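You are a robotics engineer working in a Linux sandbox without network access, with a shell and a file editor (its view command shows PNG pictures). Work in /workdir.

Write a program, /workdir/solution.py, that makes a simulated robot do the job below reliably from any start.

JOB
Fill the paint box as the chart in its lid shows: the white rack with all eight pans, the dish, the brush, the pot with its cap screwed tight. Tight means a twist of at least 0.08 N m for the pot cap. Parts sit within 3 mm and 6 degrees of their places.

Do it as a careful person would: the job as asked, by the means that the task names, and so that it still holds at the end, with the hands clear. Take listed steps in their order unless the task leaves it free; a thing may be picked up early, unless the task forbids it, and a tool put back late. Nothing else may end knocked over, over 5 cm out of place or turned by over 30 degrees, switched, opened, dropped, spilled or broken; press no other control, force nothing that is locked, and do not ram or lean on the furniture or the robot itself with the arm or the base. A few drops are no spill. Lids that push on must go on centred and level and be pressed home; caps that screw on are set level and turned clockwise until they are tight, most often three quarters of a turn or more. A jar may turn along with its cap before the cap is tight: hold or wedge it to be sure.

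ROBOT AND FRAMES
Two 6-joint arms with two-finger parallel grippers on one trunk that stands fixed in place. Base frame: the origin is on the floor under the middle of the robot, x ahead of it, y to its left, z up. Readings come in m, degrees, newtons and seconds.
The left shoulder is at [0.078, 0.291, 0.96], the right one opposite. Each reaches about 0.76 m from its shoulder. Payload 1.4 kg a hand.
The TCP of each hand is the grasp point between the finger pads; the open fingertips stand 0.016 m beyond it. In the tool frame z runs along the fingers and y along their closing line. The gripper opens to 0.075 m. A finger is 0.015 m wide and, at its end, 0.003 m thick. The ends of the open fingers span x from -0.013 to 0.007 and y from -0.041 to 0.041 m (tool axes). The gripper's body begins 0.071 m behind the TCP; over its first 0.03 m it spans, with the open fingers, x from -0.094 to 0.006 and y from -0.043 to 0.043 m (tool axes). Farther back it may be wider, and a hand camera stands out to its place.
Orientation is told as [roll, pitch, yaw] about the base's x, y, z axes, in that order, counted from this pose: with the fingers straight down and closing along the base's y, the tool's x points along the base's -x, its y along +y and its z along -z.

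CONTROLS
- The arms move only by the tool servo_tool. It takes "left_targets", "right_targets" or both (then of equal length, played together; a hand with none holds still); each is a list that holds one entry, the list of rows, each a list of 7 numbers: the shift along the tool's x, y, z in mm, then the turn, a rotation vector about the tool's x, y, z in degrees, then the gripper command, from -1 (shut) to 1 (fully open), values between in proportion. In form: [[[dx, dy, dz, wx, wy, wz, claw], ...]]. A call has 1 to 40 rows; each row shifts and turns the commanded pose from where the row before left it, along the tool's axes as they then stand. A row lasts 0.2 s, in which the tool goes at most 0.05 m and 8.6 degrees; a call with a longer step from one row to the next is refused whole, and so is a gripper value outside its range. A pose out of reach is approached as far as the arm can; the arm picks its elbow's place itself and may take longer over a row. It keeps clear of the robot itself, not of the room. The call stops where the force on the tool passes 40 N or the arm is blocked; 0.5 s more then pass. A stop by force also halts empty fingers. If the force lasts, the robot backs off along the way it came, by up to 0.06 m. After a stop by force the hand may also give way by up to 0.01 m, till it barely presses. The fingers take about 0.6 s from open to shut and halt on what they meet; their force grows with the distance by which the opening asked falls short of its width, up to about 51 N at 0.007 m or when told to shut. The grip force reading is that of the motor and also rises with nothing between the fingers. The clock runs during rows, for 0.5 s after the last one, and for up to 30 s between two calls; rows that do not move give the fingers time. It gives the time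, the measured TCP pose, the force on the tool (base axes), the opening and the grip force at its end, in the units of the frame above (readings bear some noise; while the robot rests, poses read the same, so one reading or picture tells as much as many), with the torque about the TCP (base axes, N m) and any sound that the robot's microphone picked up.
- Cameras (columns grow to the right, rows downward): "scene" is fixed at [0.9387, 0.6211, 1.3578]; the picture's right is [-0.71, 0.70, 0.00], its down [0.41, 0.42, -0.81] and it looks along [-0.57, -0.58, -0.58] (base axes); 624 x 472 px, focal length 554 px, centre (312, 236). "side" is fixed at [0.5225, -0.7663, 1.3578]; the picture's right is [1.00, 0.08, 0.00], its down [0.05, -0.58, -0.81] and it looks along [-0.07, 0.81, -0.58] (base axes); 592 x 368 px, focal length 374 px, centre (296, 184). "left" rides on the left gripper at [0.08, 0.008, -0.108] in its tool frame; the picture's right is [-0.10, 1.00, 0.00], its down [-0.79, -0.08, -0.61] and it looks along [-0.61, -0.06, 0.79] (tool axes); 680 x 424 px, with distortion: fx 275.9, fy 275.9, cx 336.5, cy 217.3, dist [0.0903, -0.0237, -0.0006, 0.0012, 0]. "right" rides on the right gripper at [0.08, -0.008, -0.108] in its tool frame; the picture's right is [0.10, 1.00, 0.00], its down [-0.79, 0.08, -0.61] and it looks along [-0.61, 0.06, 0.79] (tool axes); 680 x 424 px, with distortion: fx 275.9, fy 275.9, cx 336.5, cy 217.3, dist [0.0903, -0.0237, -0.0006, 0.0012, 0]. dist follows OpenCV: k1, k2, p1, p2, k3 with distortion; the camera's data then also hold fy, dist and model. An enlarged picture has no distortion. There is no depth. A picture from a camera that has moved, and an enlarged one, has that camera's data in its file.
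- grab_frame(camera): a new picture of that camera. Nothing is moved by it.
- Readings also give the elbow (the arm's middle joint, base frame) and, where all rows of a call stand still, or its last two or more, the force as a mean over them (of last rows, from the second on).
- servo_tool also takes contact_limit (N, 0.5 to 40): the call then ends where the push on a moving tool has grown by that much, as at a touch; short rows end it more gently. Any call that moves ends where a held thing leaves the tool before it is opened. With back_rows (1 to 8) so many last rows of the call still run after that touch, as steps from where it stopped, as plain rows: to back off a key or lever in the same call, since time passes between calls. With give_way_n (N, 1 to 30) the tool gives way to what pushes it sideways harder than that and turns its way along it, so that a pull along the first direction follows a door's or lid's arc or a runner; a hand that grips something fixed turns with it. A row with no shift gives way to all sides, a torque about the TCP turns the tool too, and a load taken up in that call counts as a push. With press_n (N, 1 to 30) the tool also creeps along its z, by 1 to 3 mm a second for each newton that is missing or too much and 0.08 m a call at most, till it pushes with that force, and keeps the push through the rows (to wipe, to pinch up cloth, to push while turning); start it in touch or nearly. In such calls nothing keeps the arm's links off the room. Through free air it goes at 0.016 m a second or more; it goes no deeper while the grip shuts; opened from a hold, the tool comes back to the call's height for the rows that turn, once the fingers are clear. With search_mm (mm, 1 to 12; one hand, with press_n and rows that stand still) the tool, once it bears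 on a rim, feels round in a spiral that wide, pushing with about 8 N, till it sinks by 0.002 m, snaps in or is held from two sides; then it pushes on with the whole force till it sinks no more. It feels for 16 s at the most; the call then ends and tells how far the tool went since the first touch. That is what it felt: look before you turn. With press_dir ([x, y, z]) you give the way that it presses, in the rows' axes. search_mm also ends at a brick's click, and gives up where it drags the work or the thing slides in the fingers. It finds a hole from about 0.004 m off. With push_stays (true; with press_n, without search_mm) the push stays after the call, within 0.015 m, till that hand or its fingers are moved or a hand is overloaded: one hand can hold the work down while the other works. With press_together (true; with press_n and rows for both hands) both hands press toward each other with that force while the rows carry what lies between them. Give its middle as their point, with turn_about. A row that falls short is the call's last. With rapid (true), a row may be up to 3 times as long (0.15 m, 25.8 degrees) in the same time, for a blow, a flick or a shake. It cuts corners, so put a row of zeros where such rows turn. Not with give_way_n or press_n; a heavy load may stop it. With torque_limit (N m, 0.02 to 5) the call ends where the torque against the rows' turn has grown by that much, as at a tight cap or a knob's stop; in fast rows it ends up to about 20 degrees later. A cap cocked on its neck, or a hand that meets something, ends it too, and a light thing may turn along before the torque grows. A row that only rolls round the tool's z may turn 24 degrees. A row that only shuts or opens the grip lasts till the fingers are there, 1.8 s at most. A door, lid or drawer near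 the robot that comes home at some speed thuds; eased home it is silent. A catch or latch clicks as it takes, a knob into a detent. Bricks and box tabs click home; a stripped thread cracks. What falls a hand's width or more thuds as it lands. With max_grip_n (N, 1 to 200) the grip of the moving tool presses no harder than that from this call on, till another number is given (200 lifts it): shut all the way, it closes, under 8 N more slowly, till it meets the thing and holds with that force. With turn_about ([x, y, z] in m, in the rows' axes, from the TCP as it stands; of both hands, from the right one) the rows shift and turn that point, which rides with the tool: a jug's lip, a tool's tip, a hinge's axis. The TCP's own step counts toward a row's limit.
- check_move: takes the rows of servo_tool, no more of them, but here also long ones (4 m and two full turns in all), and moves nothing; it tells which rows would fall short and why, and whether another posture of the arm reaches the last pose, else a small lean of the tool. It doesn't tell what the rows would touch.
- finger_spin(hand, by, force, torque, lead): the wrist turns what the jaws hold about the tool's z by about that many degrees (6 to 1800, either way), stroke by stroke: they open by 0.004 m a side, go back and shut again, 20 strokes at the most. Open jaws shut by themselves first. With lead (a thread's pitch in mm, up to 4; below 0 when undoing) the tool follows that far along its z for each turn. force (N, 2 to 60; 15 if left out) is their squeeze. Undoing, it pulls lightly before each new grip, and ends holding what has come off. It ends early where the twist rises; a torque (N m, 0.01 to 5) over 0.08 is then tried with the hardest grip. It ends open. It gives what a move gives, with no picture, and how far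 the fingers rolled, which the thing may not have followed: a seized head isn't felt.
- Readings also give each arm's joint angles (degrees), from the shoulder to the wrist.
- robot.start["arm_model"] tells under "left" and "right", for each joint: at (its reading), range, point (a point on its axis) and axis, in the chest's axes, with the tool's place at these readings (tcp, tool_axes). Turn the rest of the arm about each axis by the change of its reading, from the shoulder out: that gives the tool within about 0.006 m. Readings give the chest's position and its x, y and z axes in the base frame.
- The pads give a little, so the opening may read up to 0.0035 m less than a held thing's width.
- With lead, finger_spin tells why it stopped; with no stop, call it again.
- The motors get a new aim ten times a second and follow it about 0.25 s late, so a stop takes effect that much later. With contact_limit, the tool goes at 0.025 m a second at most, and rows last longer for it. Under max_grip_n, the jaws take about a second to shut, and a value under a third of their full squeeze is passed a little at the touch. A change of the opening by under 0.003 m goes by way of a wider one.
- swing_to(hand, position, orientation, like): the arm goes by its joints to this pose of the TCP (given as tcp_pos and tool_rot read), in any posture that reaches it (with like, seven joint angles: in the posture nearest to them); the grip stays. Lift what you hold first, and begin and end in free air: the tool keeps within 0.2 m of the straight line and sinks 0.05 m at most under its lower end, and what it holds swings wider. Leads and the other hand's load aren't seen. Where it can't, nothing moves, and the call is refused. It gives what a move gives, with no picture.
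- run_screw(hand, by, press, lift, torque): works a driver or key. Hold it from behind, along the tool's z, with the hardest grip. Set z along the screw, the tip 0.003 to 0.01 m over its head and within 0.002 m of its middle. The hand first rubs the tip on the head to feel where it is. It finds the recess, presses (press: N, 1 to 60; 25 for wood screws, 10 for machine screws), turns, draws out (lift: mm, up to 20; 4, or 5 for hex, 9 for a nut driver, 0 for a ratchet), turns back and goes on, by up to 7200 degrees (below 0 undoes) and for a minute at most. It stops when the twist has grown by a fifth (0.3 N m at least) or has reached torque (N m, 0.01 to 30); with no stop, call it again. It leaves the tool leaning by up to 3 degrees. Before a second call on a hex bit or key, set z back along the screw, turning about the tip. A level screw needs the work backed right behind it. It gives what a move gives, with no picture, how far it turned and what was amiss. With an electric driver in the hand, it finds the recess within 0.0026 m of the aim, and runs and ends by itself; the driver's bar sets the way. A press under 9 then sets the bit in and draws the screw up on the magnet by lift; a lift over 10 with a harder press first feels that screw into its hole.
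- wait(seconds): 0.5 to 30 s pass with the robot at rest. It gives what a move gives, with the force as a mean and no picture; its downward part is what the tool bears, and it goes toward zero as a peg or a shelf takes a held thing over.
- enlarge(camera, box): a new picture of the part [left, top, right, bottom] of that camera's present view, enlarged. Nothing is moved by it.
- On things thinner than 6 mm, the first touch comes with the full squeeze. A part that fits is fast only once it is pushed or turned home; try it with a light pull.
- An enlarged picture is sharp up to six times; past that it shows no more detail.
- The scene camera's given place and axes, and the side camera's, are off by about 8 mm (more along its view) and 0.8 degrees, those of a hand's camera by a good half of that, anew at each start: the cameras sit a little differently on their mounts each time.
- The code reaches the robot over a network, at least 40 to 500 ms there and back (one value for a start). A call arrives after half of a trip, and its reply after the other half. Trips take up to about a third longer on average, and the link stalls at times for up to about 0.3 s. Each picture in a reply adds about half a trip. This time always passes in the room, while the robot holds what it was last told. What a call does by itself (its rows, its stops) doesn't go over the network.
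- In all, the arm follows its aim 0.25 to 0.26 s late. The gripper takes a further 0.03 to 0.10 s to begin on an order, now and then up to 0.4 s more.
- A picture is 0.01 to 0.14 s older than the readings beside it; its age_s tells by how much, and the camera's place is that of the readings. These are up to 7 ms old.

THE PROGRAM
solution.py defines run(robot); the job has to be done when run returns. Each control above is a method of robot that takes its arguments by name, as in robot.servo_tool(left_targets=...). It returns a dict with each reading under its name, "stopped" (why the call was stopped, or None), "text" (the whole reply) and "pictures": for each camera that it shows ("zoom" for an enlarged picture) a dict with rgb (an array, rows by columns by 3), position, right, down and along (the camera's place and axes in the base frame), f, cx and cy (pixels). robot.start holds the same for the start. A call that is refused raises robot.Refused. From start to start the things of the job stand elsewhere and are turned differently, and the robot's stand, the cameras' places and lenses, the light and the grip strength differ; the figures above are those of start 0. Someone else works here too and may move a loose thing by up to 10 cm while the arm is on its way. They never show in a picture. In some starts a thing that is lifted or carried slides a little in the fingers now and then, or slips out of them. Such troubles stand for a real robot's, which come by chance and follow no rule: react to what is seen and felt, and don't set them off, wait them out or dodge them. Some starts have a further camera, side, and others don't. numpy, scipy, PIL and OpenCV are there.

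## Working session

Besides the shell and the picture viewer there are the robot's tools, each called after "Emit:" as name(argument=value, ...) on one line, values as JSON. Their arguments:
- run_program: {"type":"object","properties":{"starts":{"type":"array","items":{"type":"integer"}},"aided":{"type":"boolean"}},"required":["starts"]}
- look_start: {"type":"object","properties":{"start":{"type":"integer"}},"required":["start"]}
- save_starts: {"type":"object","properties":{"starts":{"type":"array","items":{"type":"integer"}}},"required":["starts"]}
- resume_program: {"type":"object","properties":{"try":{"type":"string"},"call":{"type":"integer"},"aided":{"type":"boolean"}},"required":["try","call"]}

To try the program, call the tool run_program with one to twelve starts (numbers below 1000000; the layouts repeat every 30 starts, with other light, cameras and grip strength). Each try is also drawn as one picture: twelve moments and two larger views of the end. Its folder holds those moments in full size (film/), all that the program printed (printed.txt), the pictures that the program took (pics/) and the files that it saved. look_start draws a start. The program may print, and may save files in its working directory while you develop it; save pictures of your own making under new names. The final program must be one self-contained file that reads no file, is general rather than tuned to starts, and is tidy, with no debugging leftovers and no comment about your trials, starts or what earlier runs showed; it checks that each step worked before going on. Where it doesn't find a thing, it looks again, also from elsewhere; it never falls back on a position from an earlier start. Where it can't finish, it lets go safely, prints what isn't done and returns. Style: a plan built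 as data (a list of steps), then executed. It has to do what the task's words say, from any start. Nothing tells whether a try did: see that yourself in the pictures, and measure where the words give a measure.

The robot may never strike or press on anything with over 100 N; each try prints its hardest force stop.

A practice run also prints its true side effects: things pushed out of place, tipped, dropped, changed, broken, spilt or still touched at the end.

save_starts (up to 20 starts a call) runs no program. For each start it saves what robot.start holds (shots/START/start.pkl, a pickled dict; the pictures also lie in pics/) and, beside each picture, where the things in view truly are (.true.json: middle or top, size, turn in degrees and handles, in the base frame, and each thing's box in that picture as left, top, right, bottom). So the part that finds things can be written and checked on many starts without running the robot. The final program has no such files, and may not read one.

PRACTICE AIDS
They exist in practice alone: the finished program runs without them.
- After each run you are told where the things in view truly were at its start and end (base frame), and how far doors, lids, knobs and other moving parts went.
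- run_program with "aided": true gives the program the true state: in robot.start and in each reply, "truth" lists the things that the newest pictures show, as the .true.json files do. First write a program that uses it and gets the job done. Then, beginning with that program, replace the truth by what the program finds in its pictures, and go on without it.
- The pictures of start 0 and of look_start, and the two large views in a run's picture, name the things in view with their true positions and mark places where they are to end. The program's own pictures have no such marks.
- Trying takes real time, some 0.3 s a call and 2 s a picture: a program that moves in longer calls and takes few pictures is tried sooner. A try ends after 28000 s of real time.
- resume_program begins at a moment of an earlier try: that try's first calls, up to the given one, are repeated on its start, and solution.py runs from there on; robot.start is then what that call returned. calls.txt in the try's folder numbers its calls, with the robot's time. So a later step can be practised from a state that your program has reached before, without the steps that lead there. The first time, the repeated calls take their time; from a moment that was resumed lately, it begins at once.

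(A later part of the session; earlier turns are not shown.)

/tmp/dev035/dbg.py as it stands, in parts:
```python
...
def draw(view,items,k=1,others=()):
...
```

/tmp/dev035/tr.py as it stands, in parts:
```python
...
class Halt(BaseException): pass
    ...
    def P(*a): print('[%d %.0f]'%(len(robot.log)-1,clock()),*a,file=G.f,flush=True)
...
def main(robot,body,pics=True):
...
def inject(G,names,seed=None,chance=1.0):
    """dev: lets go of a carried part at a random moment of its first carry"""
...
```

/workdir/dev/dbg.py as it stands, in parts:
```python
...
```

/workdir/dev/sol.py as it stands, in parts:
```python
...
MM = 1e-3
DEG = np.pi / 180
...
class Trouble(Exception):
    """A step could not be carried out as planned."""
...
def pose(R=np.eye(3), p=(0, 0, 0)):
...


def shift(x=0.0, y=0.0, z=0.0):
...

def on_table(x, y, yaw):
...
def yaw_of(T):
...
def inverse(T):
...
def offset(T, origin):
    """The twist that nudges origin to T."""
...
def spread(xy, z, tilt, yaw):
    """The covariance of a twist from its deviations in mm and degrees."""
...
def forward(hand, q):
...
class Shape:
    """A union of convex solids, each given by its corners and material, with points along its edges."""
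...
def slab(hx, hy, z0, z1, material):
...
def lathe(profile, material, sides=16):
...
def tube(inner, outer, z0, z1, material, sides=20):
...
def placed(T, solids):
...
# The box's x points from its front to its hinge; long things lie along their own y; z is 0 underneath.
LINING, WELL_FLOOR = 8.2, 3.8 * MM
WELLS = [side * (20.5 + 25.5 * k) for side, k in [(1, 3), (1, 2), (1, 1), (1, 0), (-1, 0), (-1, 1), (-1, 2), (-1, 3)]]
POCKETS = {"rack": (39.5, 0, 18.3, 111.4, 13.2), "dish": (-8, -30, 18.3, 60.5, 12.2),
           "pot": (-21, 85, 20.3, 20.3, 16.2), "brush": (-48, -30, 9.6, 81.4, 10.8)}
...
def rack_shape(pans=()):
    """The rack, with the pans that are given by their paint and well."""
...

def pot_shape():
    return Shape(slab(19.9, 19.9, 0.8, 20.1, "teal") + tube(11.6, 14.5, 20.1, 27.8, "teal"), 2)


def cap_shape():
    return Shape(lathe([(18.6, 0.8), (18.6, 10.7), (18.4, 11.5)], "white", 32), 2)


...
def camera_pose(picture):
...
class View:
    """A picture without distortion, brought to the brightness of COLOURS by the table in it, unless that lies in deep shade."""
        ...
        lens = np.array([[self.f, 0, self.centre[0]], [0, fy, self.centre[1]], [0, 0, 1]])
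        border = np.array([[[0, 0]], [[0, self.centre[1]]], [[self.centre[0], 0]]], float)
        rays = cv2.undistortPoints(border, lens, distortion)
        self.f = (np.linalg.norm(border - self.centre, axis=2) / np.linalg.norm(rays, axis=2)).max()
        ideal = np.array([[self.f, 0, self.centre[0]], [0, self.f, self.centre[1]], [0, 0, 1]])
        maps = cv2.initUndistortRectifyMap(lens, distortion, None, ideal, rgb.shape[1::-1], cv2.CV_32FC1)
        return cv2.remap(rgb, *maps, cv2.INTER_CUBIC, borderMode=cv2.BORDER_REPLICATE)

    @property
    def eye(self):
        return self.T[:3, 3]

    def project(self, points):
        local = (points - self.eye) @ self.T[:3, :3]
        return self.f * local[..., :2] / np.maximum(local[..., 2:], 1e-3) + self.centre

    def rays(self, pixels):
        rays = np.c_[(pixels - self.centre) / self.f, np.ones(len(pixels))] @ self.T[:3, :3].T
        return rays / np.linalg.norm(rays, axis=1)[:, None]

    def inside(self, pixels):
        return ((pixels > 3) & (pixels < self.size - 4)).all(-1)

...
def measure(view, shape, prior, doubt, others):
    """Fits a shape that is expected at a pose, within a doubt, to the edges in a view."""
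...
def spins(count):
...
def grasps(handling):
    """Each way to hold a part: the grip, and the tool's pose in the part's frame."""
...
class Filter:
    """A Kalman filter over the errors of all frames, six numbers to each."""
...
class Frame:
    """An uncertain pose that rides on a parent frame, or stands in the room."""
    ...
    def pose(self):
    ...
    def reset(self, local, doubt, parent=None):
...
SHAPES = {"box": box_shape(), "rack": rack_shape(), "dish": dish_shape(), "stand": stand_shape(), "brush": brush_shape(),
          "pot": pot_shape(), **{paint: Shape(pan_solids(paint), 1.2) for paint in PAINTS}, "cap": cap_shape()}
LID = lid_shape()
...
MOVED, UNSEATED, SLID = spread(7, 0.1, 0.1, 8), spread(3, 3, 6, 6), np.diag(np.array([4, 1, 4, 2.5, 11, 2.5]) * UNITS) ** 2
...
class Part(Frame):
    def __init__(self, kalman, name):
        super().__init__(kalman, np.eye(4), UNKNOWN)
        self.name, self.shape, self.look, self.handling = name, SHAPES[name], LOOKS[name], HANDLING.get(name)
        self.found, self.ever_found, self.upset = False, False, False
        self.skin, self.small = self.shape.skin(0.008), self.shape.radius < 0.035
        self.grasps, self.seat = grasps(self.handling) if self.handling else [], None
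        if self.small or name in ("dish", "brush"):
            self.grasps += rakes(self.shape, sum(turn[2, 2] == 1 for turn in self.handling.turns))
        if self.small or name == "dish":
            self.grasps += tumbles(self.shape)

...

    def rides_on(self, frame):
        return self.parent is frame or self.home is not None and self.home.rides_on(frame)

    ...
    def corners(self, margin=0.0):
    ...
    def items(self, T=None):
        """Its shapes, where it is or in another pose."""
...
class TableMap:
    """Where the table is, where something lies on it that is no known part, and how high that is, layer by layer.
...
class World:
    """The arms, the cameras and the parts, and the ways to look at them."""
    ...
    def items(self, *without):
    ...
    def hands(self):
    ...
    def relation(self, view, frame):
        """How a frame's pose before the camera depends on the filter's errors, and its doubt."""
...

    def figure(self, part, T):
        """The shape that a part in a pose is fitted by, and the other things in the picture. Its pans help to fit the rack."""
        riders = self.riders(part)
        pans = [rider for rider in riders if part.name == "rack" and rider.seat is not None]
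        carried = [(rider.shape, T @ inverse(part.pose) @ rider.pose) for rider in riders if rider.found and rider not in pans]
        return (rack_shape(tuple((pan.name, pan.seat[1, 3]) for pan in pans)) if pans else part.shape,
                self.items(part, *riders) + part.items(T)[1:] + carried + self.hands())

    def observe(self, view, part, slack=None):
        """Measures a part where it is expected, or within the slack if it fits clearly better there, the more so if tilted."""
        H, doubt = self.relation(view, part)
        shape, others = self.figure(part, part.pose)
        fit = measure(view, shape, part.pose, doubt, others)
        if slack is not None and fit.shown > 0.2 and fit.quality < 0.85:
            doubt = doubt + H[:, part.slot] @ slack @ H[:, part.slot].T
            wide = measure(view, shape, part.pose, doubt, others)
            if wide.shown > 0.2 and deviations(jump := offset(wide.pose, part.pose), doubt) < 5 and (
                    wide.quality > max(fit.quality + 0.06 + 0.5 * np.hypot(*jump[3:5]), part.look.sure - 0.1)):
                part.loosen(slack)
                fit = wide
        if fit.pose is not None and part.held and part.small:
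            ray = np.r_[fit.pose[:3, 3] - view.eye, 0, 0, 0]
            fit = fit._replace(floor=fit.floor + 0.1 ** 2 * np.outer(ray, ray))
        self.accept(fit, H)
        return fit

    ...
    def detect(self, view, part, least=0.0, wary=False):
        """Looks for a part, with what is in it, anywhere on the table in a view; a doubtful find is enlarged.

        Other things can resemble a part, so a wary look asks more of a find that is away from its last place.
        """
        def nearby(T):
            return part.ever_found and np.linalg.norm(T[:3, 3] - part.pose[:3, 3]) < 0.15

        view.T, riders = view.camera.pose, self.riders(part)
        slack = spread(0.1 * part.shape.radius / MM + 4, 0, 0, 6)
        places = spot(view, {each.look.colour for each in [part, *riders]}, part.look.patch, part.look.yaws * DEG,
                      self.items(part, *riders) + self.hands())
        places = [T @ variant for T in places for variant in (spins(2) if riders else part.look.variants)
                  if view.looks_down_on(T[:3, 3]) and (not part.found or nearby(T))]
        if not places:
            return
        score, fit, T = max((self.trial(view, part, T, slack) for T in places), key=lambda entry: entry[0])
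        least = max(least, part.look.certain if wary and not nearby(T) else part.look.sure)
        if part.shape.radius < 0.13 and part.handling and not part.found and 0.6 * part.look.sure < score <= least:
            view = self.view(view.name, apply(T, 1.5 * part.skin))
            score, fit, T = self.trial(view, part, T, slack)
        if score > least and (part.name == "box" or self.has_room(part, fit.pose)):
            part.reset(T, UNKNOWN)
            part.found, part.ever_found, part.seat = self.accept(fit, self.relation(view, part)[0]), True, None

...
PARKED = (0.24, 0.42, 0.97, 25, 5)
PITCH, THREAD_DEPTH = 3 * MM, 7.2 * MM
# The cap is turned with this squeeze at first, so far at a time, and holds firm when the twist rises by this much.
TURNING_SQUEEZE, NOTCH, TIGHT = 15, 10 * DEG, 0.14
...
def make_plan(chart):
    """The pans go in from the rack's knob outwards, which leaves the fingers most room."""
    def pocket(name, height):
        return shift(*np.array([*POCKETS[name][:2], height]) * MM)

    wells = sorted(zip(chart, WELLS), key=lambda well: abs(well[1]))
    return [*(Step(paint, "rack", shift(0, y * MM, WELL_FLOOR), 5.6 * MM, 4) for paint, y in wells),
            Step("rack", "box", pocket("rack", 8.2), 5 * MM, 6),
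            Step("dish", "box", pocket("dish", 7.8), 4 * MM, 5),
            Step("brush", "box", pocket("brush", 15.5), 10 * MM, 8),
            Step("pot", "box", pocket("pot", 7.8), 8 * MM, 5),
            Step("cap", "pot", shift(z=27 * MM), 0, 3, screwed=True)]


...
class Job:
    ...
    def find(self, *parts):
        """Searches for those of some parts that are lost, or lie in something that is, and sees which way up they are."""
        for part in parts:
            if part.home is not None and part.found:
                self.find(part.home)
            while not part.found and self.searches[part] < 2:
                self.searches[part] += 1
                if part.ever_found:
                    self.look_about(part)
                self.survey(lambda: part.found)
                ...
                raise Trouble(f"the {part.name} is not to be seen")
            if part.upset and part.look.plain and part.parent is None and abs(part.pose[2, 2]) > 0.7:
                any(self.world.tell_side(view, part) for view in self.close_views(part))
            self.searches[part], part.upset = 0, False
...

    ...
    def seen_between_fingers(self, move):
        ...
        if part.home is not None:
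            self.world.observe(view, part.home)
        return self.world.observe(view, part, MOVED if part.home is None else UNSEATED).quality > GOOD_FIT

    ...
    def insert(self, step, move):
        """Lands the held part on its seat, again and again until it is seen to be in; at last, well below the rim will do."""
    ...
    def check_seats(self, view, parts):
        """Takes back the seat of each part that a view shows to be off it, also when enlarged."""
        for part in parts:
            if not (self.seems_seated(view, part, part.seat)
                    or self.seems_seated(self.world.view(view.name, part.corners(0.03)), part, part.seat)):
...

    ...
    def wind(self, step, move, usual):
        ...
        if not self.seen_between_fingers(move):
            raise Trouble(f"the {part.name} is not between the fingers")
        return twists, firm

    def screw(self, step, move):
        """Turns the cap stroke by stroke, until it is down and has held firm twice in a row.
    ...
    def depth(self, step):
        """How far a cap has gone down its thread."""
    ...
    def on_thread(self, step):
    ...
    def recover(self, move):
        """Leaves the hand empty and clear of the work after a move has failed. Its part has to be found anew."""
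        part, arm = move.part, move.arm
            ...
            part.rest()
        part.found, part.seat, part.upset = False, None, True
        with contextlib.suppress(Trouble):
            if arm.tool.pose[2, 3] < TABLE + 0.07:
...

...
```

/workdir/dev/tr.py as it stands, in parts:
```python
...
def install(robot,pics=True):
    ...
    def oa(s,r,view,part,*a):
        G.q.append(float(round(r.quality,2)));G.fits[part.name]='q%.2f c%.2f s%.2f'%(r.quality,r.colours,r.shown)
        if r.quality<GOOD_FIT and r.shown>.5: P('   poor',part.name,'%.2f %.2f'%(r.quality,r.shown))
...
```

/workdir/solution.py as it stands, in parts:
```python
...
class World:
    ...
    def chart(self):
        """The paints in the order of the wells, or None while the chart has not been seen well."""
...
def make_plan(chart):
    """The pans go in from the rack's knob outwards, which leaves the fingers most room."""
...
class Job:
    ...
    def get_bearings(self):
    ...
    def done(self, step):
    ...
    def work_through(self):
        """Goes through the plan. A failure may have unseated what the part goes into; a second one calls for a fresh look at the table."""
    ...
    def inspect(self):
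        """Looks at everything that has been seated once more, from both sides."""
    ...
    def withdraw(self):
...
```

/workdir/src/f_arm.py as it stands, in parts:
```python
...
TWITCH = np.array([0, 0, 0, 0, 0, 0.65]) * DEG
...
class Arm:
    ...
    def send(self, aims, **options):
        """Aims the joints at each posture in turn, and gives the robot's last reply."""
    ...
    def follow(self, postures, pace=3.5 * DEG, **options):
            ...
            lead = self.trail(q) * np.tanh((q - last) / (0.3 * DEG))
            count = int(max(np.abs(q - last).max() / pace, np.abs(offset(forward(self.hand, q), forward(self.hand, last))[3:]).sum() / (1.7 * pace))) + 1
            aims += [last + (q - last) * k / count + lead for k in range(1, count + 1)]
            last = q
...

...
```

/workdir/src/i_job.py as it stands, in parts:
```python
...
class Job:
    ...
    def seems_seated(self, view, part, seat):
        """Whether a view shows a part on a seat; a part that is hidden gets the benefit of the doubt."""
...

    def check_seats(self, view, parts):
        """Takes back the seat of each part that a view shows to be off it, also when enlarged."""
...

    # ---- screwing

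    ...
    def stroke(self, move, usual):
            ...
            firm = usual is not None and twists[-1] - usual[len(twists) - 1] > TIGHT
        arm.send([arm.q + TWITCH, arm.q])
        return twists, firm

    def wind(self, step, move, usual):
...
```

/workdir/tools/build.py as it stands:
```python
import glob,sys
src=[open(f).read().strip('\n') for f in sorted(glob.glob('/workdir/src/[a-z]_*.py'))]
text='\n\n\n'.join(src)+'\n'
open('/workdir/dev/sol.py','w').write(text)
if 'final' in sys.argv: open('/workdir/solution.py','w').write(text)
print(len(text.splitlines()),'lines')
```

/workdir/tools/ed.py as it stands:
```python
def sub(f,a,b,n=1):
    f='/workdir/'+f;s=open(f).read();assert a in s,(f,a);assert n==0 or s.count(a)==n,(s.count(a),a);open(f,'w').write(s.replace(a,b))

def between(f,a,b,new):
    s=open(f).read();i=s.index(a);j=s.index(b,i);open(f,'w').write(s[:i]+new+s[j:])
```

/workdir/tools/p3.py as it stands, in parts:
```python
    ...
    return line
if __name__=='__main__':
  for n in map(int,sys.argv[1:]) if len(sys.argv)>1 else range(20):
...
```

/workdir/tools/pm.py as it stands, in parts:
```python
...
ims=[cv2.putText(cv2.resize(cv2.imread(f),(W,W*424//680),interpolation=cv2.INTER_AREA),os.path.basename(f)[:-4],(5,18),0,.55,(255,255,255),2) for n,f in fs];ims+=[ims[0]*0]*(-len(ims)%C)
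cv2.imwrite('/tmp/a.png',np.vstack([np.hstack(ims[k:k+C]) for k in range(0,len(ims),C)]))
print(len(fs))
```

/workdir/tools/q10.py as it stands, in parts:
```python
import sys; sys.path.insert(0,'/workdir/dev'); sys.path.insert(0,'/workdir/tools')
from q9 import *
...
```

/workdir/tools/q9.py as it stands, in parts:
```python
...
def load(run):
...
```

```bash
cd /workdir && python tools/build.py >/dev/null; cat > tools/cp1.py <<'E'
import sys,json,glob;sys.path.insert(0,'/workdir/dev')
from dbg import *
from PIL import Image
D='/workdir/runs/043_start335/pics/'
def pic(n):
    f=glob.glob(D+'%03d_*.png'%n)[0];p=json.load(open(f[:-3]+'json'));p['rgb']=np.array(Image.open(f).convert('RGB'));return p
class Cam: pass
def view(n,corr):
    p=pic(n);c=Cam();c.pose=camera_pose(p)@corr;return View(p,'x',c,EX)
EX=[]
box=on_table(.608,-.105,-1*DEG)
def pk(n,h): return box@shift(*np.array([*POCKETS[n][:2],h])*MM)
pans=tuple(zip(['yellow','orange','red','pink','purple','blue','green','black'],np.array(WELLS)*MM))
rest=[(rack_shape(pans),pk('rack',8.2)),(SHAPES['dish'],pk('dish',7.8)),(SHAPES['brush'],pk('brush',15.5)),(LID,box)]
pot=pk('pot',7.8);CAP=shift(z=.0198)
pot_s=slab(19.9, 19.9, 0.8, 20.1, "teal") + tube(11.6, 14.5, 20.1, 27.8, "teal")
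both=Shape(pot_s+placed(CAP,lathe([(18.6, 0.8), (18.6, 10.7), (18.4, 11.5)], "white", 32)),2)
ims=[]
def rep(tag,f,T): print('   ',tag,'q%.2f c%.2f s%.2f'%(f.quality,f.colours,f.shown),'score %.2f'%(f.quality*f.colours*min(1,f.shown+.2)),(offset(f.pose,T)*U).round(1) if f.pose is not None else '')
def camfit(n,extra):
    corr=np.eye(4)
    for d in (spread(25,15,3,3),spread(6,6,1,1),spread(3,3,1,1)):
        v=view(n,corr);f=measure(v,SHAPES['box'],box,d,rest+extra);corr=inverse(camera_pose(pic(n)))@box@inverse(f.pose)@v.T
    print(n,'box q%.2f'%f.quality);return corr
if __name__=='__main__':
  for n,zs in ((754,[755]),(771,[]),(797,[798]),(801,[]),(849,[850]),(853,[854]),(857,[])):
    corr=camfit(n,[(both,pot)])
    for k in [n]+zs:
        v=view(k,corr);print(' ',k)
        for d in (spread(1,1,1,1),UNSEATED):
            rep('pot ',measure(v,SHAPES['pot'],pot,d,rest+[(SHAPES['box'],box),(SHAPES['cap'],pot@CAP)]),pot)
            rep('both',measure(v,both,pot,d,rest+[(SHAPES['box'],box)]),pot)
        if k in zs: ims.append(draw(v,[(both,pot),(SHAPES['box'],box)]+rest))
  cv2.imwrite('/tmp/a.png',np.vstack([np.hstack(ims[:2]),np.hstack(ims[2:4])]))
E
python tools/cp1.py
```

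```text
754 box q0.66
  754
    pot  q0.78 c1.00 s0.35 score 0.43 [-0.5 -0.1  0.7 -0.4 -0.3  0.4]
    both q0.87 c1.00 s0.98 score 0.87 [ 0.3 -0.1  0.8  0.1  0.2  0.3]
    pot  q0.77 c1.00 s0.38 score 0.45 [-1.3 -0.   1.4 -1.  -0.5  0. ]
    both q0.86 c1.00 s0.98 score 0.86 [ 0.4 -0.1  0.8  0.2  0.1  0.8]
  755
    pot  q0.62 c1.00 s0.34 score 0.34 [ 0.6 -0.6  0.1 -0.7 -0.7  0.3]
    both q0.64 c1.00 s0.98 score 0.64 [ 0.  -0.1  0.6  0.5  0.4 -0.1]
    pot  q0.79 c1.00 s0.41 score 0.48 [-2.3  0.3  1.8 -1.2 -0.1 -0. ]
    both q0.66 c1.00 s0.98 score 0.66 [-0.1 -0.   0.7  0.5  0.5 -0.1]
771 box q0.71
  771
    pot  q0.82 c1.00 s0.30 score 0.41 [ 0.5 -0.5  0.6  0.6 -0.7  0.1]
    both q0.93 c1.00 s0.99 score 0.93 [ 0.7 -0.1  0.5 -0.1  0.1  0.1]
    pot  q0.79 c1.00 s0.29 score 0.39 [0.3 0.2 0.4 2.1 4.4 3.9]
    both q0.93 c1.00 s0.99 score 0.93 [ 0.7 -0.2  0.6 -0.2 -0.   0.7]
797 box q0.28
  797
    pot  q0.00 c0.30 s0.47 score 0.00 [ 0.  0.  0.  0.  0. -0.]
    both q0.17 c0.82 s0.98 score 0.14 [ 1.   4.3  2.1  0.1  0.2 -0.3]
    pot  q0.20 c0.38 s0.65 score 0.06 [-0.9  8.8  0.5 -1.5 -6.8 -1.6]
    both q0.81 c1.00 s0.98 score 0.81 [-13.1   8.7   4.9   2.4 -10.4  -4.6]
  798
    pot  q0.00 c0.30 s0.46 score 0.00 [ 0.  -0.   0.1 -0.   0.1  0. ]
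    both q0.07 c0.84 s0.97 score 0.06 [ 0.8  2.2  1.1 -1.   0.1 -0.1]
    pot  q0.31 c0.58 s0.60 score 0.14 [-1.   6.  -6.7 11.   0.5 -6.6]
    both q0.65 c1.00 s0.97 score 0.65 [-13.3   9.    4.8   2.9 -10.6  -3.5]
801 box q0.70
  801
    pot  q0.83 c1.00 s0.30 score 0.41 [-0.   0.1  0.5  0.7 -0.2  0.1]
    both q0.93 c1.00 s0.99 score 0.93 [ 0.4  0.3  0.6 -0.2  0.2  0.2]
    pot  q0.79 c1.00 s0.30 score 0.40 [-0.4 -0.4  0.2 -5.1  5.   0.6]
    both q0.93 c1.00 s0.99 score 0.93 [ 0.2  0.2  0.7 -0.2  0.4  0.9]
849 box q0.67
  849
    pot  q0.38 c1.00 s0.45 score 0.25 [ 0.4 -2.2  0.1  1.   0.4 -0.2]
    both q0.65 c1.00 s0.98 score 0.65 [ 0.5 -1.   3.2  6.3 -0.4 -1. ]
    pot  q0.34 c0.39 s0.46 score 0.09 [  6.1   1.3   7.    4.4 -10.5   4.2]
    both q0.86 c1.00 s0.99 score 0.86 [ 0.2  0.6  4.2  9.9 -0.8  0. ]
  850
    pot  q0.35 c0.97 s0.45 score 0.22 [ 0.6 -2.1  0.4  1.   0.8  0.3]
    both q0.26 c1.00 s0.97 score 0.26 [ 1.4 -1.9  1.9  2.8 -0.6 -0.3]
    pot  q0.43 c0.93 s0.52 score 0.28 [-1.2  0.6  3.9  9.6 -0.4 -0.1]
    both q0.54 c1.00 s0.99 score 0.54 [ 1.2  1.1  4.1 10.2 -0.1 -8.3]
853 box q0.65
  853
    pot  q0.50 c1.00 s0.31 score 0.26 [ 0.7 -1.3  0.   0.8 -0.2  0.7]
    both q0.73 c1.00 s0.99 score 0.73 [ 1.6 -1.1  0.9  2.3  1.1 -0.3]
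    pot  q0.40 c0.91 s0.36 score 0.20 [ 0.8  1.   4.1 11.3 -1.3  0.1]
    both q0.93 c1.00 s0.99 score 0.93 [0.6 0.8 3.6 9.2 0.4 1. ]
  854
    pot  q0.47 c1.00 s0.32 score 0.24 [ 0.5 -1.3 -0.8  1.5  1.1  0.8]
    both q0.63 c1.00 s0.99 score 0.63 [ 1.3 -0.8  1.7  4.8  0.8 -1.3]
    pot  q0.40 c0.88 s0.36 score 0.20 [ 0.1  0.4  3.8 10.2  1.5  0.9]
    both q0.89 c1.00 s0.99 score 0.89 [0.4 0.4 3.8 9.4 0.4 0.5]
857 box q0.72
  857
    pot  q0.54 c1.00 s0.43 score 0.34 [-0.5 -1.4  1.6  0.6 -0.2  0.2]
    both q0.45 c1.00 s0.99 score 0.45 [ 1.1 -1.4  2.9  0.9 -1.  -0.4]
    pot  q0.47 c0.95 s0.46 score 0.29 [ 0.1  0.5  3.3  9.8 -0.5 -1.5]
    both q0.80 c1.00 s0.99 score 0.80 [ 1.1  0.9  4.2 10.4 -2.1 -0. ]
```

View /tmp/a.png

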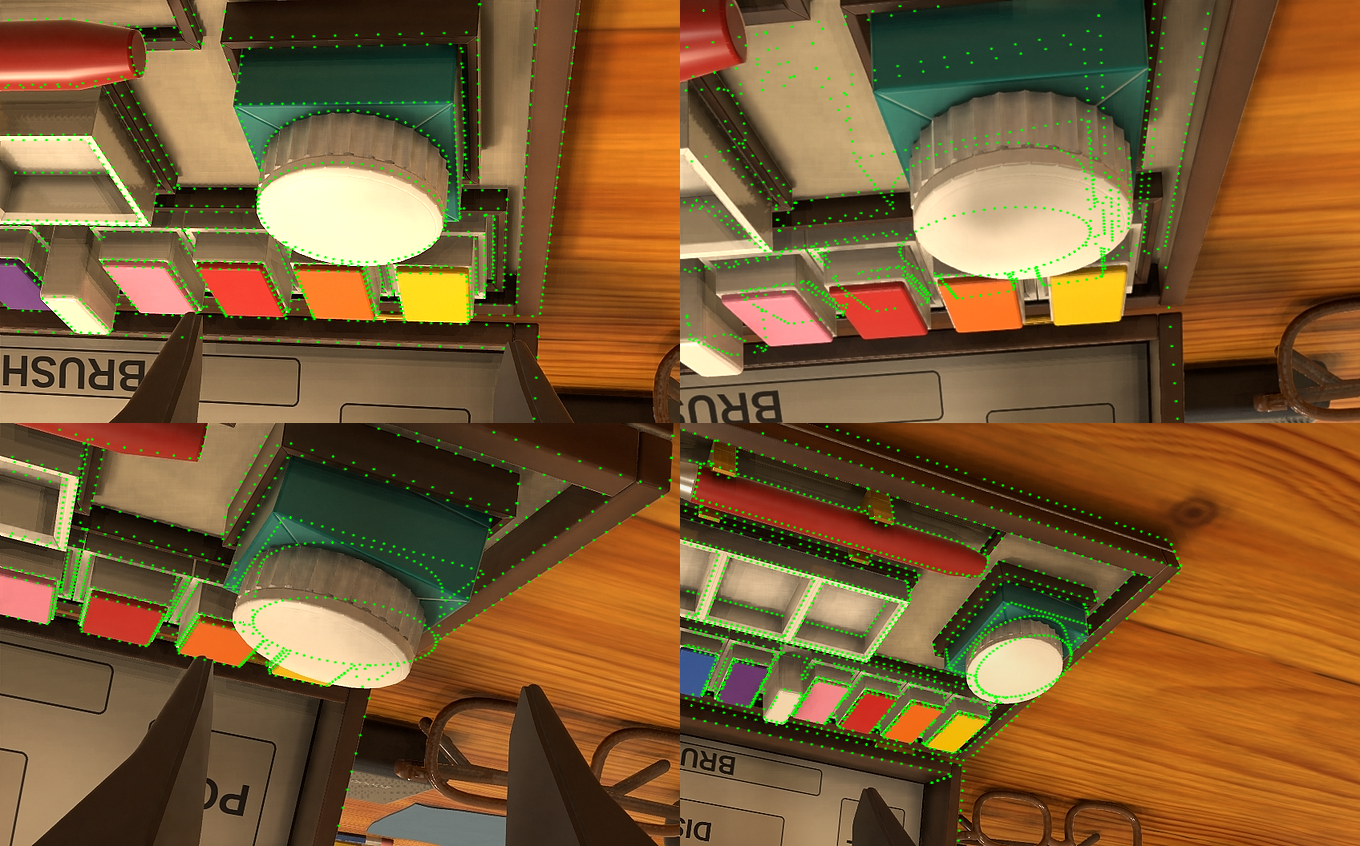

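```bash
cd /workdir && sed -n '716,736p;744,790p' runs/043_start335/calls.txt | awk '{printf "%s %s %.1f; ", $1, substr($4,1,3), $2-p; p=$2}'; echo; cp -r src src_042 && cat > /tmp/e.py <<'E'
import sys;sys.path.insert(0,'/workdir/tools')
from ed import *
sub('src/b_shapes.py','''def pot_shape():
    return Shape(slab(19.9, 19.9, 0.8, 20.1, "teal") + tube(11.6, 14.5, 20.1, 27.8, "teal"), 2)


def cap_shape():
    return Shape(lathe([(18.6, 0.8), (18.6, 10.7), (18.4, 11.5)], "white", 32), 2)
''','''def cap_solids():
    return lathe([(18.6, 0.8), (18.6, 10.7), (18.4, 11.5)], "white", 32)


@functools.cache
def pot_shape(wound=0.0):
    """The pot, with its cap if that is wound some way down the thread."""
    solids = slab(19.9, 19.9, 0.8, 20.1, "teal") + tube(11.6, 14.5, 20.1, 27.8, "teal")
    return Shape(solids + (placed(shift(z=NECK - wound), cap_solids()) if wound else []), 2)
''')
sub('src/b_shapes.py','''LINING, WELL_FLOOR = 8.2, 3.8 * MM
''','''LINING, WELL_FLOOR = 8.2, 3.8 * MM
NECK, PITCH, THREAD_DEPTH = 27 * MM, 3 * MM, 7.2 * MM
''')
sub('src/i_job.py','''PITCH, THREAD_DEPTH = 3 * MM, 7.2 * MM
''','')
sub('src/i_job.py','shift(z=27 * MM)','shift(z=NECK)')
G='src/g_world.py'
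sub(G,'"cap": cap_shape()}','"cap": Shape(cap_solids(), 2)}')
sub(G,'''        self.grasps, self.seat = grasps(self.handling) if self.handling else [], None
''','''        self.grasps, self.seat, self.wound = grasps(self.handling) if self.handling else [], None, 0.0
''')
sub(G,'''    def rides_on(self, frame):
''','''    @property
    def fast(self):
        """Whether it is a cap that is wound too far down to come off, and so is one thing with its pot."""
        return self.wound > 0.4 * THREAD_DEPTH

    def rides_on(self, frame):
''')
between('/workdir/'+G,'    def figure(self, part, T):','        fit = measure(view, shape, part.pose, doubt, others)\n        if slack','''    def figure(self, part, T, apart=None):
        """The shape that a part in a pose is fitted by, and the other things in the picture.

        Its pans help to fit the rack, and a fast cap the pot, except for one that is to be measured apart.
        """
        riders, shape = self.riders(part), part.shape
        helpers = [rider for rider in riders if rider.home is part and rider is not apart
                   and (rider.fast or part.name == "rack" and rider.seat is not None)]
        if helpers and part.name == "rack":
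            shape = rack_shape(tuple((pan.name, pan.seat[1, 3]) for pan in helpers))
        elif helpers:
            shape = pot_shape(round(helpers[0].wound, 4))
        carried = [(rider.shape, T @ inverse(part.pose) @ rider.pose) for rider in riders if rider.found and rider not in helpers]
        return shape, self.items(part, *riders) + part.items(T)[1:] + carried + self.hands()

    def observe(self, view, part, slack=None, apart=None):
        """Measures a part where it is expected, or within the slack if it fits clearly better there, the more so if tilted."""
        H, doubt = self.relation(view, part)
        shape, others = self.figure(part, part.pose, apart)
''')
sub(G,'''        places = [T @ variant for T in places for variant in (spins(2) if riders else part.look.variants)
''','''        places = [T @ variant @ spin for T in places for variant in part.look.variants for spin in spins(2 if riders else 1)
''')
J='src/i_job.py'
sub(J,'''            if part.upset and part.look.plain and part.parent is None and abs(part.pose[2, 2]) > 0.7:
''','''            if part.upset and part.look.plain and part.parent is None and abs(part.pose[2, 2]) > 0.7 and not self.world.riders(part):
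''')
sub(J,'''            self.world.observe(view, part.home)
        return''','''            self.world.observe(view, part.home, apart=part)
        return''')
sub(J,'''        """Takes back the seat of each part that a view shows to be off it, also when enlarged."""
        for part in parts:
            if not (self.seems''','''        """Takes back the seat of each part that a view shows to be off it, also when enlarged. A fast cap is seen with its pot."""
        for part in dict.fromkeys(part.home if part.fast else part for part in parts):
            if part.seat is not None and not (self.seems''')
sub(J,'''            raise Trouble(f"the {part.name} is not between the fingers")
''','''            raise Trouble(f"the {part.name} is not between the fingers")
        if self.on_thread(step):
            part.wound = np.clip(self.depth(step), part.wound, THREAD_DEPTH)
''')
sub(J,'''Its part has to be found anew."""''','''Its part has to be found anew, unless it is fast."""''')
sub(J,'''        part.found, part.seat, part.upset = False, None, True
''','''        if part.fast:
            part.reset(shift(z=NECK - part.wound), spread(0.3, 0.5, 0.7, 0.1), part.home)
        part.found, part.seat, part.upset = part.fast, None, True
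''')
E
python /tmp/e.py; grep -n -A6 "def check_seats" src/i_job.py; grep -n "cap_shape" -r src dev/*.py | grep -v "sol0\|final0\|sol.py"; cat tools/wrap_topple.py
```

```text
716 ser 1292.1; 717 ser 1.8; 718 enl 0.1; 719 ser 1.3; 720 ser 1.0; 721 ser 1.0; 722 ser 1.0; 723 ser 1.3; 724 ser 1.0; 725 ser 1.0; 726 ser 0.8; 727 ser 1.0; 728 ser 1.2; 729 ser 6.6; 730 enl 0.1; 731 ser 1.9; 732 ser 1.6; 733 ser 1.6; 734 ser 1.8; 735 ser 1.3; 736 ser 2.4; 744 ser 22.5; 745 ser 1.9; 746 enl 0.1; 747 ser 1.3; 748 ser 1.0; 749 ser 1.0; 750 ser 1.1; 751 ser 1.0; 752 ser 1.0; 753 ser 1.0; 754 ser 1.0; 755 ser 1.0; 756 ser 1.0; 757 ser 0.8; 758 ser 1.0; 759 ser 1.2; 760 ser 1.3; 761 ser 8.6; 762 ser 1.0; 763 enl 0.1; 764 ser 1.9; 765 ser 1.6; 766 ser 1.9; 767 ser 1.1; 768 ser 1.5; 769 ser 1.0; 770 ser 1.5; 771 ser 1.0; 772 ser 1.1; 773 ser 1.2; 774 ser 4.8; 775 enl 0.1; 776 ser 1.9; 777 ser 1.8; 778 ser 1.1; 779 ser 1.5; 780 ser 1.0; 781 ser 1.0; 782 ser 1.5; 783 ser 1.5; 784 ser 0.9; 785 swi 0.8; 786 ser 1.2; 787 ser 2.3; 788 gra 0.1; 789 enl 0.4; 790 ser 5.6; 
393:    def check_seats(self, view, parts):
394-        """Takes back the seat of each part that a view shows to be off it, also when enlarged. A fast cap is seen with its pot."""
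395-        for part in dict.fromkeys(part.home if part.fast else part for part in parts):
396-            if part.seat is not None and not (self.seems_seated(view, part, part.seat)
397-                    or self.seems_seated(self.world.view(view.name, part.corners(0.03)), part, part.seat)):
398-                part.seat = None
399-
import sys; sys.path.insert(0,'/workdir/dev')
from tr import *
def body(robot,G):
    sol.ATTEMPTS=3;G.limit=1500
    job=Job(robot);job.get_bearings();w=job.world;job.plan=G.plan=make_plan(w.chart())
    def topple(name,axes):
        part=job.parts[name];turns=part.handling.turns
        for _ in range(2):
            job.find(part)
            places=[T@s for T in itertools.islice(free_spots(w,part,part.pose[:3,3]),120) for s in spins(2)]
            keys=[(arm,i) for arm in w.arms.values() for i,(g,h) in enumerate(part.grasps) if g is not RAKE and not g.headings and any(points_down(pose(axes)@t@h) for t in turns)]
            m=move_to_spot(w,part,stances(w,part,part.pose,turns,1,keys),[T@part.lying(axes) for T in places],None,5)
            if not m: G.P('TROUBLE no topple',name);return
            before=levelled(part.pose[:3,:3])[2].copy();job.make(m);t=robot.truth[INV[name]];G.P('DROP toppled',name,t['centre'],t['tilt'],part.found,part.pose[2,:3].round(1))
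            if np.abs(before-part.pose[2,:3]).max()>.5: return
    pans=sorted(PAINTS,key=lambda p:abs(job.parts[p].pose[0,3]-.43))[:3]
    for name,axes in ((pans[0],Rx(60*DEG)),(pans[0],Rx(150*DEG)),(pans[1],Ry(70*DEG)),(pans[2],Rx(60*DEG)),('pot',Rx(70*DEG))):
        sol.attempt(topple,name,axes)
    job.plan=G.plan=[s for s in job.plan if s.part in pans+['pot']]
    for n in pans+['pot']: job.parts[n].found=False;job.parts[n].reset(on_table(*(job.parts[n].pose[:2,3]+.015),0),spread(2,1,1,3))
    job.work_through();job.withdraw();print([(s.part,job.done(s)) for s in job.plan])
def run(robot): main(robot,body)
```

```bash
cd /workdir && cat > /tmp/e.py <<'E'
import sys;sys.path.insert(0,'/workdir/tools')
from ed import *
J='src/i_job.py'
between('/workdir/'+J,'    def check_seats(self, view, parts):','    # ---- screwing','''    def check_seats(self, view, parts):
        """Takes back the seat of each part that a view shows to be off it, also when enlarged. A fast cap is seen with its pot."""
        for part in dict.fromkeys(part.home if part.fast else part for part in parts):
            if not (part.seat is None or self.seems_seated(view, part, part.seat)
                    or self.seems_seated(self.world.view(view.name, part.corners(0.03)), part, part.seat)):
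                part.seat = None

''')
sub(J,'''        arm.send([arm.q + TWITCH, arm.q])
        return twists, firm
''','''        with contextlib.suppress(Trouble):  # the fingers may slide off a tight cap as they let up
            arm.send([arm.q + TWITCH, arm.q])
        return twists, firm
''')
sub('src/f_arm.py','''            count = int(max(np.abs(q - last).max() / pace, np.abs(offset(forward(self.hand, q), forward(self.hand, last))[3:]).sum() / (1.7 * pace))) + 1
''','''            turned = np.abs(offset(forward(self.hand, q), forward(self.hand, last))[3:]).sum()
            count = int(max(np.abs(q - last).max(), turned / 1.7) / pace) + 1
''')
E
python /tmp/e.py; python tools/build.py; cat > tools/cp2.py <<'E'
"""offline: find the capped pot on the table in the pictures of 043/335"""
import sys;sys.path.insert(0,'/workdir/tools')
from cp1 import *
import time
class R:
    start={'pictures':{k:{**json.load(open(D+'000_%s.json'%k)),'rgb':np.array(Image.open(D+'000_%s.png'%k).convert('RGB'))} for k in('left','right','scene')}}
def world():
    w=World.__new__(World);w.kalman=Filter();w.table=TableMap();w.parts={n:Part(w.kalman,n) for n in SHAPES};w.arms={};w.ignored=[]
    b=w.parts['box'];b.reset(box,spread(.1,.1,.1,.1));b.found=True
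    for n,h in(('rack',8.2),('dish',7.8),('brush',15.5)):
        p=w.parts[n];p.reset(inverse(box)@pk(n,h),spread(.1,.1,.1,.1),b);p.found=True
    c=w.parts['cap'];c.reset(CAP,spread(.3,.3,.3,.3),w.parts['pot']);c.found=True
    return w
for n in (893,896,900,907,910,913,1011,1013,1015,1018,1023,963,966,969,972):
    corr=camfit(n,[]);out=[]
    for wound in (0,.0072):
        w=world();w.parts['cap'].wound=wound;pot=w.parts['pot']
        p=pic(n);cam=Frame(w.kalman,camera_pose(p)@corr,spread(2,2,.5,.5));v=View(p,'x',cam,EX)
        w.view=lambda *a:v
        sc=[];o=w.trial
        def tr(*a): r=o(*a);sc.append(r[0]);return r
        w.trial=tr;t=time.time();w.detect(v,pot)
        out.append('%s %.2f %s %.0f (%.1fs)'%(pot.found,max(sc,default=0),(pot.pose[:3,3]*1e3).round(),yaw_of(pot.pose)/DEG,time.time()-t))
    print('   ',*out,sep=' | ')
E
python tools/cp2.py
```

```text
2522 lines
893 box q0.49
    | False 0.40 [0. 0. 0.] 0 (0.6s) | True 0.91 [479. -31. 760.] -165 (0.7s)
896 box q0.63
    | False 0.42 [0. 0. 0.] 0 (0.6s) | True 0.92 [478. -30. 760.] -165 (0.7s)
900 box q0.66
    | False 0.43 [0. 0. 0.] 0 (0.4s) | True 0.90 [478. -33. 760.] -166 (0.4s)
907 box q0.35
    | False 0.32 [0. 0. 0.] 0 (0.4s) | True 0.83 [479. -30. 760.] 14 (0.5s)
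910 box q0.65
    | False 0.38 [0. 0. 0.] 0 (0.6s) | True 0.88 [479. -34. 760.] -163 (0.6s)
913 box q0.77
    | False 0.44 [0. 0. 0.] 0 (0.7s) | True 0.91 [479. -31. 760.] -165 (0.8s)
1011 box q0.24
    | False 0.10 [0. 0. 0.] 0 (0.4s) | False 0.29 [0. 0. 0.] 0 (0.6s)
1013 box q0.32
    | False 0.34 [0. 0. 0.] 0 (0.6s) | True 0.93 [471. -29. 760.] -136 (0.8s)
1015 box q0.40
    | False 0.37 [0. 0. 0.] 0 (0.7s) | False 0.91 [0. 0. 0.] 0 (0.7s)
1018 box q0.66
    | False 0.49 [0. 0. 0.] 0 (0.6s) | True 0.94 [472. -28. 760.] -136 (0.7s)
1023 box q0.66
    | False 0.51 [0. 0. 0.] 0 (0.4s) | True 0.92 [473. -30. 760.] 134 (0.4s)
963 box q0.69
    | False 0.39 [0. 0. 0.] 0 (0.6s) | False 0.23 [0. 0. 0.] 0 (0.8s)
966 box q0.35
    | False 0.29 [0. 0. 0.] 0 (0.3s) | False 0.20 [0. 0. 0.] 0 (0.4s)
969 box q0.57
    | True 0.66 [476.  59. 760.] 136 (0.5s) | False 0.22 [0. 0. 0.] 0 (0.6s)
972 box q0.49
    | False 0.46 [0. 0. 0.] 0 (0.3s) | False 0.19 [0. 0. 0.] 0 (0.3s)
```

```bash
cd /workdir && cat > tools/wrap_capped.py <<'E'
import sys; sys.path.insert(0,'/workdir/dev')
from tr import *
def body(robot,G):
    sol.ATTEMPTS=4;G.limit=1000
    kind=int(abs(robot.start['left_tcp_pos'][0])*1e4+abs(robot.start['right_tcp_pos'][1])*1e4)%3
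    job=Job(robot);job.get_bearings();job.plan=G.plan=[s for s in make_plan(job.world.chart()) if s.part in('pot','cap')]
    cap,pot=job.parts['cap'],job.parts['pot'];todo={'stroke','insert'}
    ost,oin=Job.stroke,Job.insert
    def stroke(s,m,u):
        r=ost(s,m,u)
        if cap.wound>.005 and u is not None and 'stroke' in todo and kind!=0:
            todo.discard('stroke');G.P('DROP dev stop in stroke',cap.wound)
            if kind==2: pot.seat=None
            raise Trouble('dev stop')
        return r
    def insert(s,st,m):
        if st.part=='pot' and cap.fast and 'insert' in todo and kind!=1:
            todo.discard('insert');G.P('DROP dev aside');raise Trouble('dev aside')
        return oin(s,st,m)
    Job.stroke,Job.insert=stroke,insert
    job.work_through();G.P('set first round done',kind,[(s.part,job.done(s)) for s in job.plan],cap.wound)
    if kind!=2:
        pot.seat=None
        if kind==1: inject(G,['pot'])
    for _ in range(2):
        job.work_through();job.inspect()
        if all(map(job.done,job.plan)): break
    job.withdraw();print(kind,[(s.part,job.done(s)) for s in job.plan])
def run(robot): main(robot,body)
E
cp tools/wrap_capped.py solution.py
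```

```text
(no output)
```

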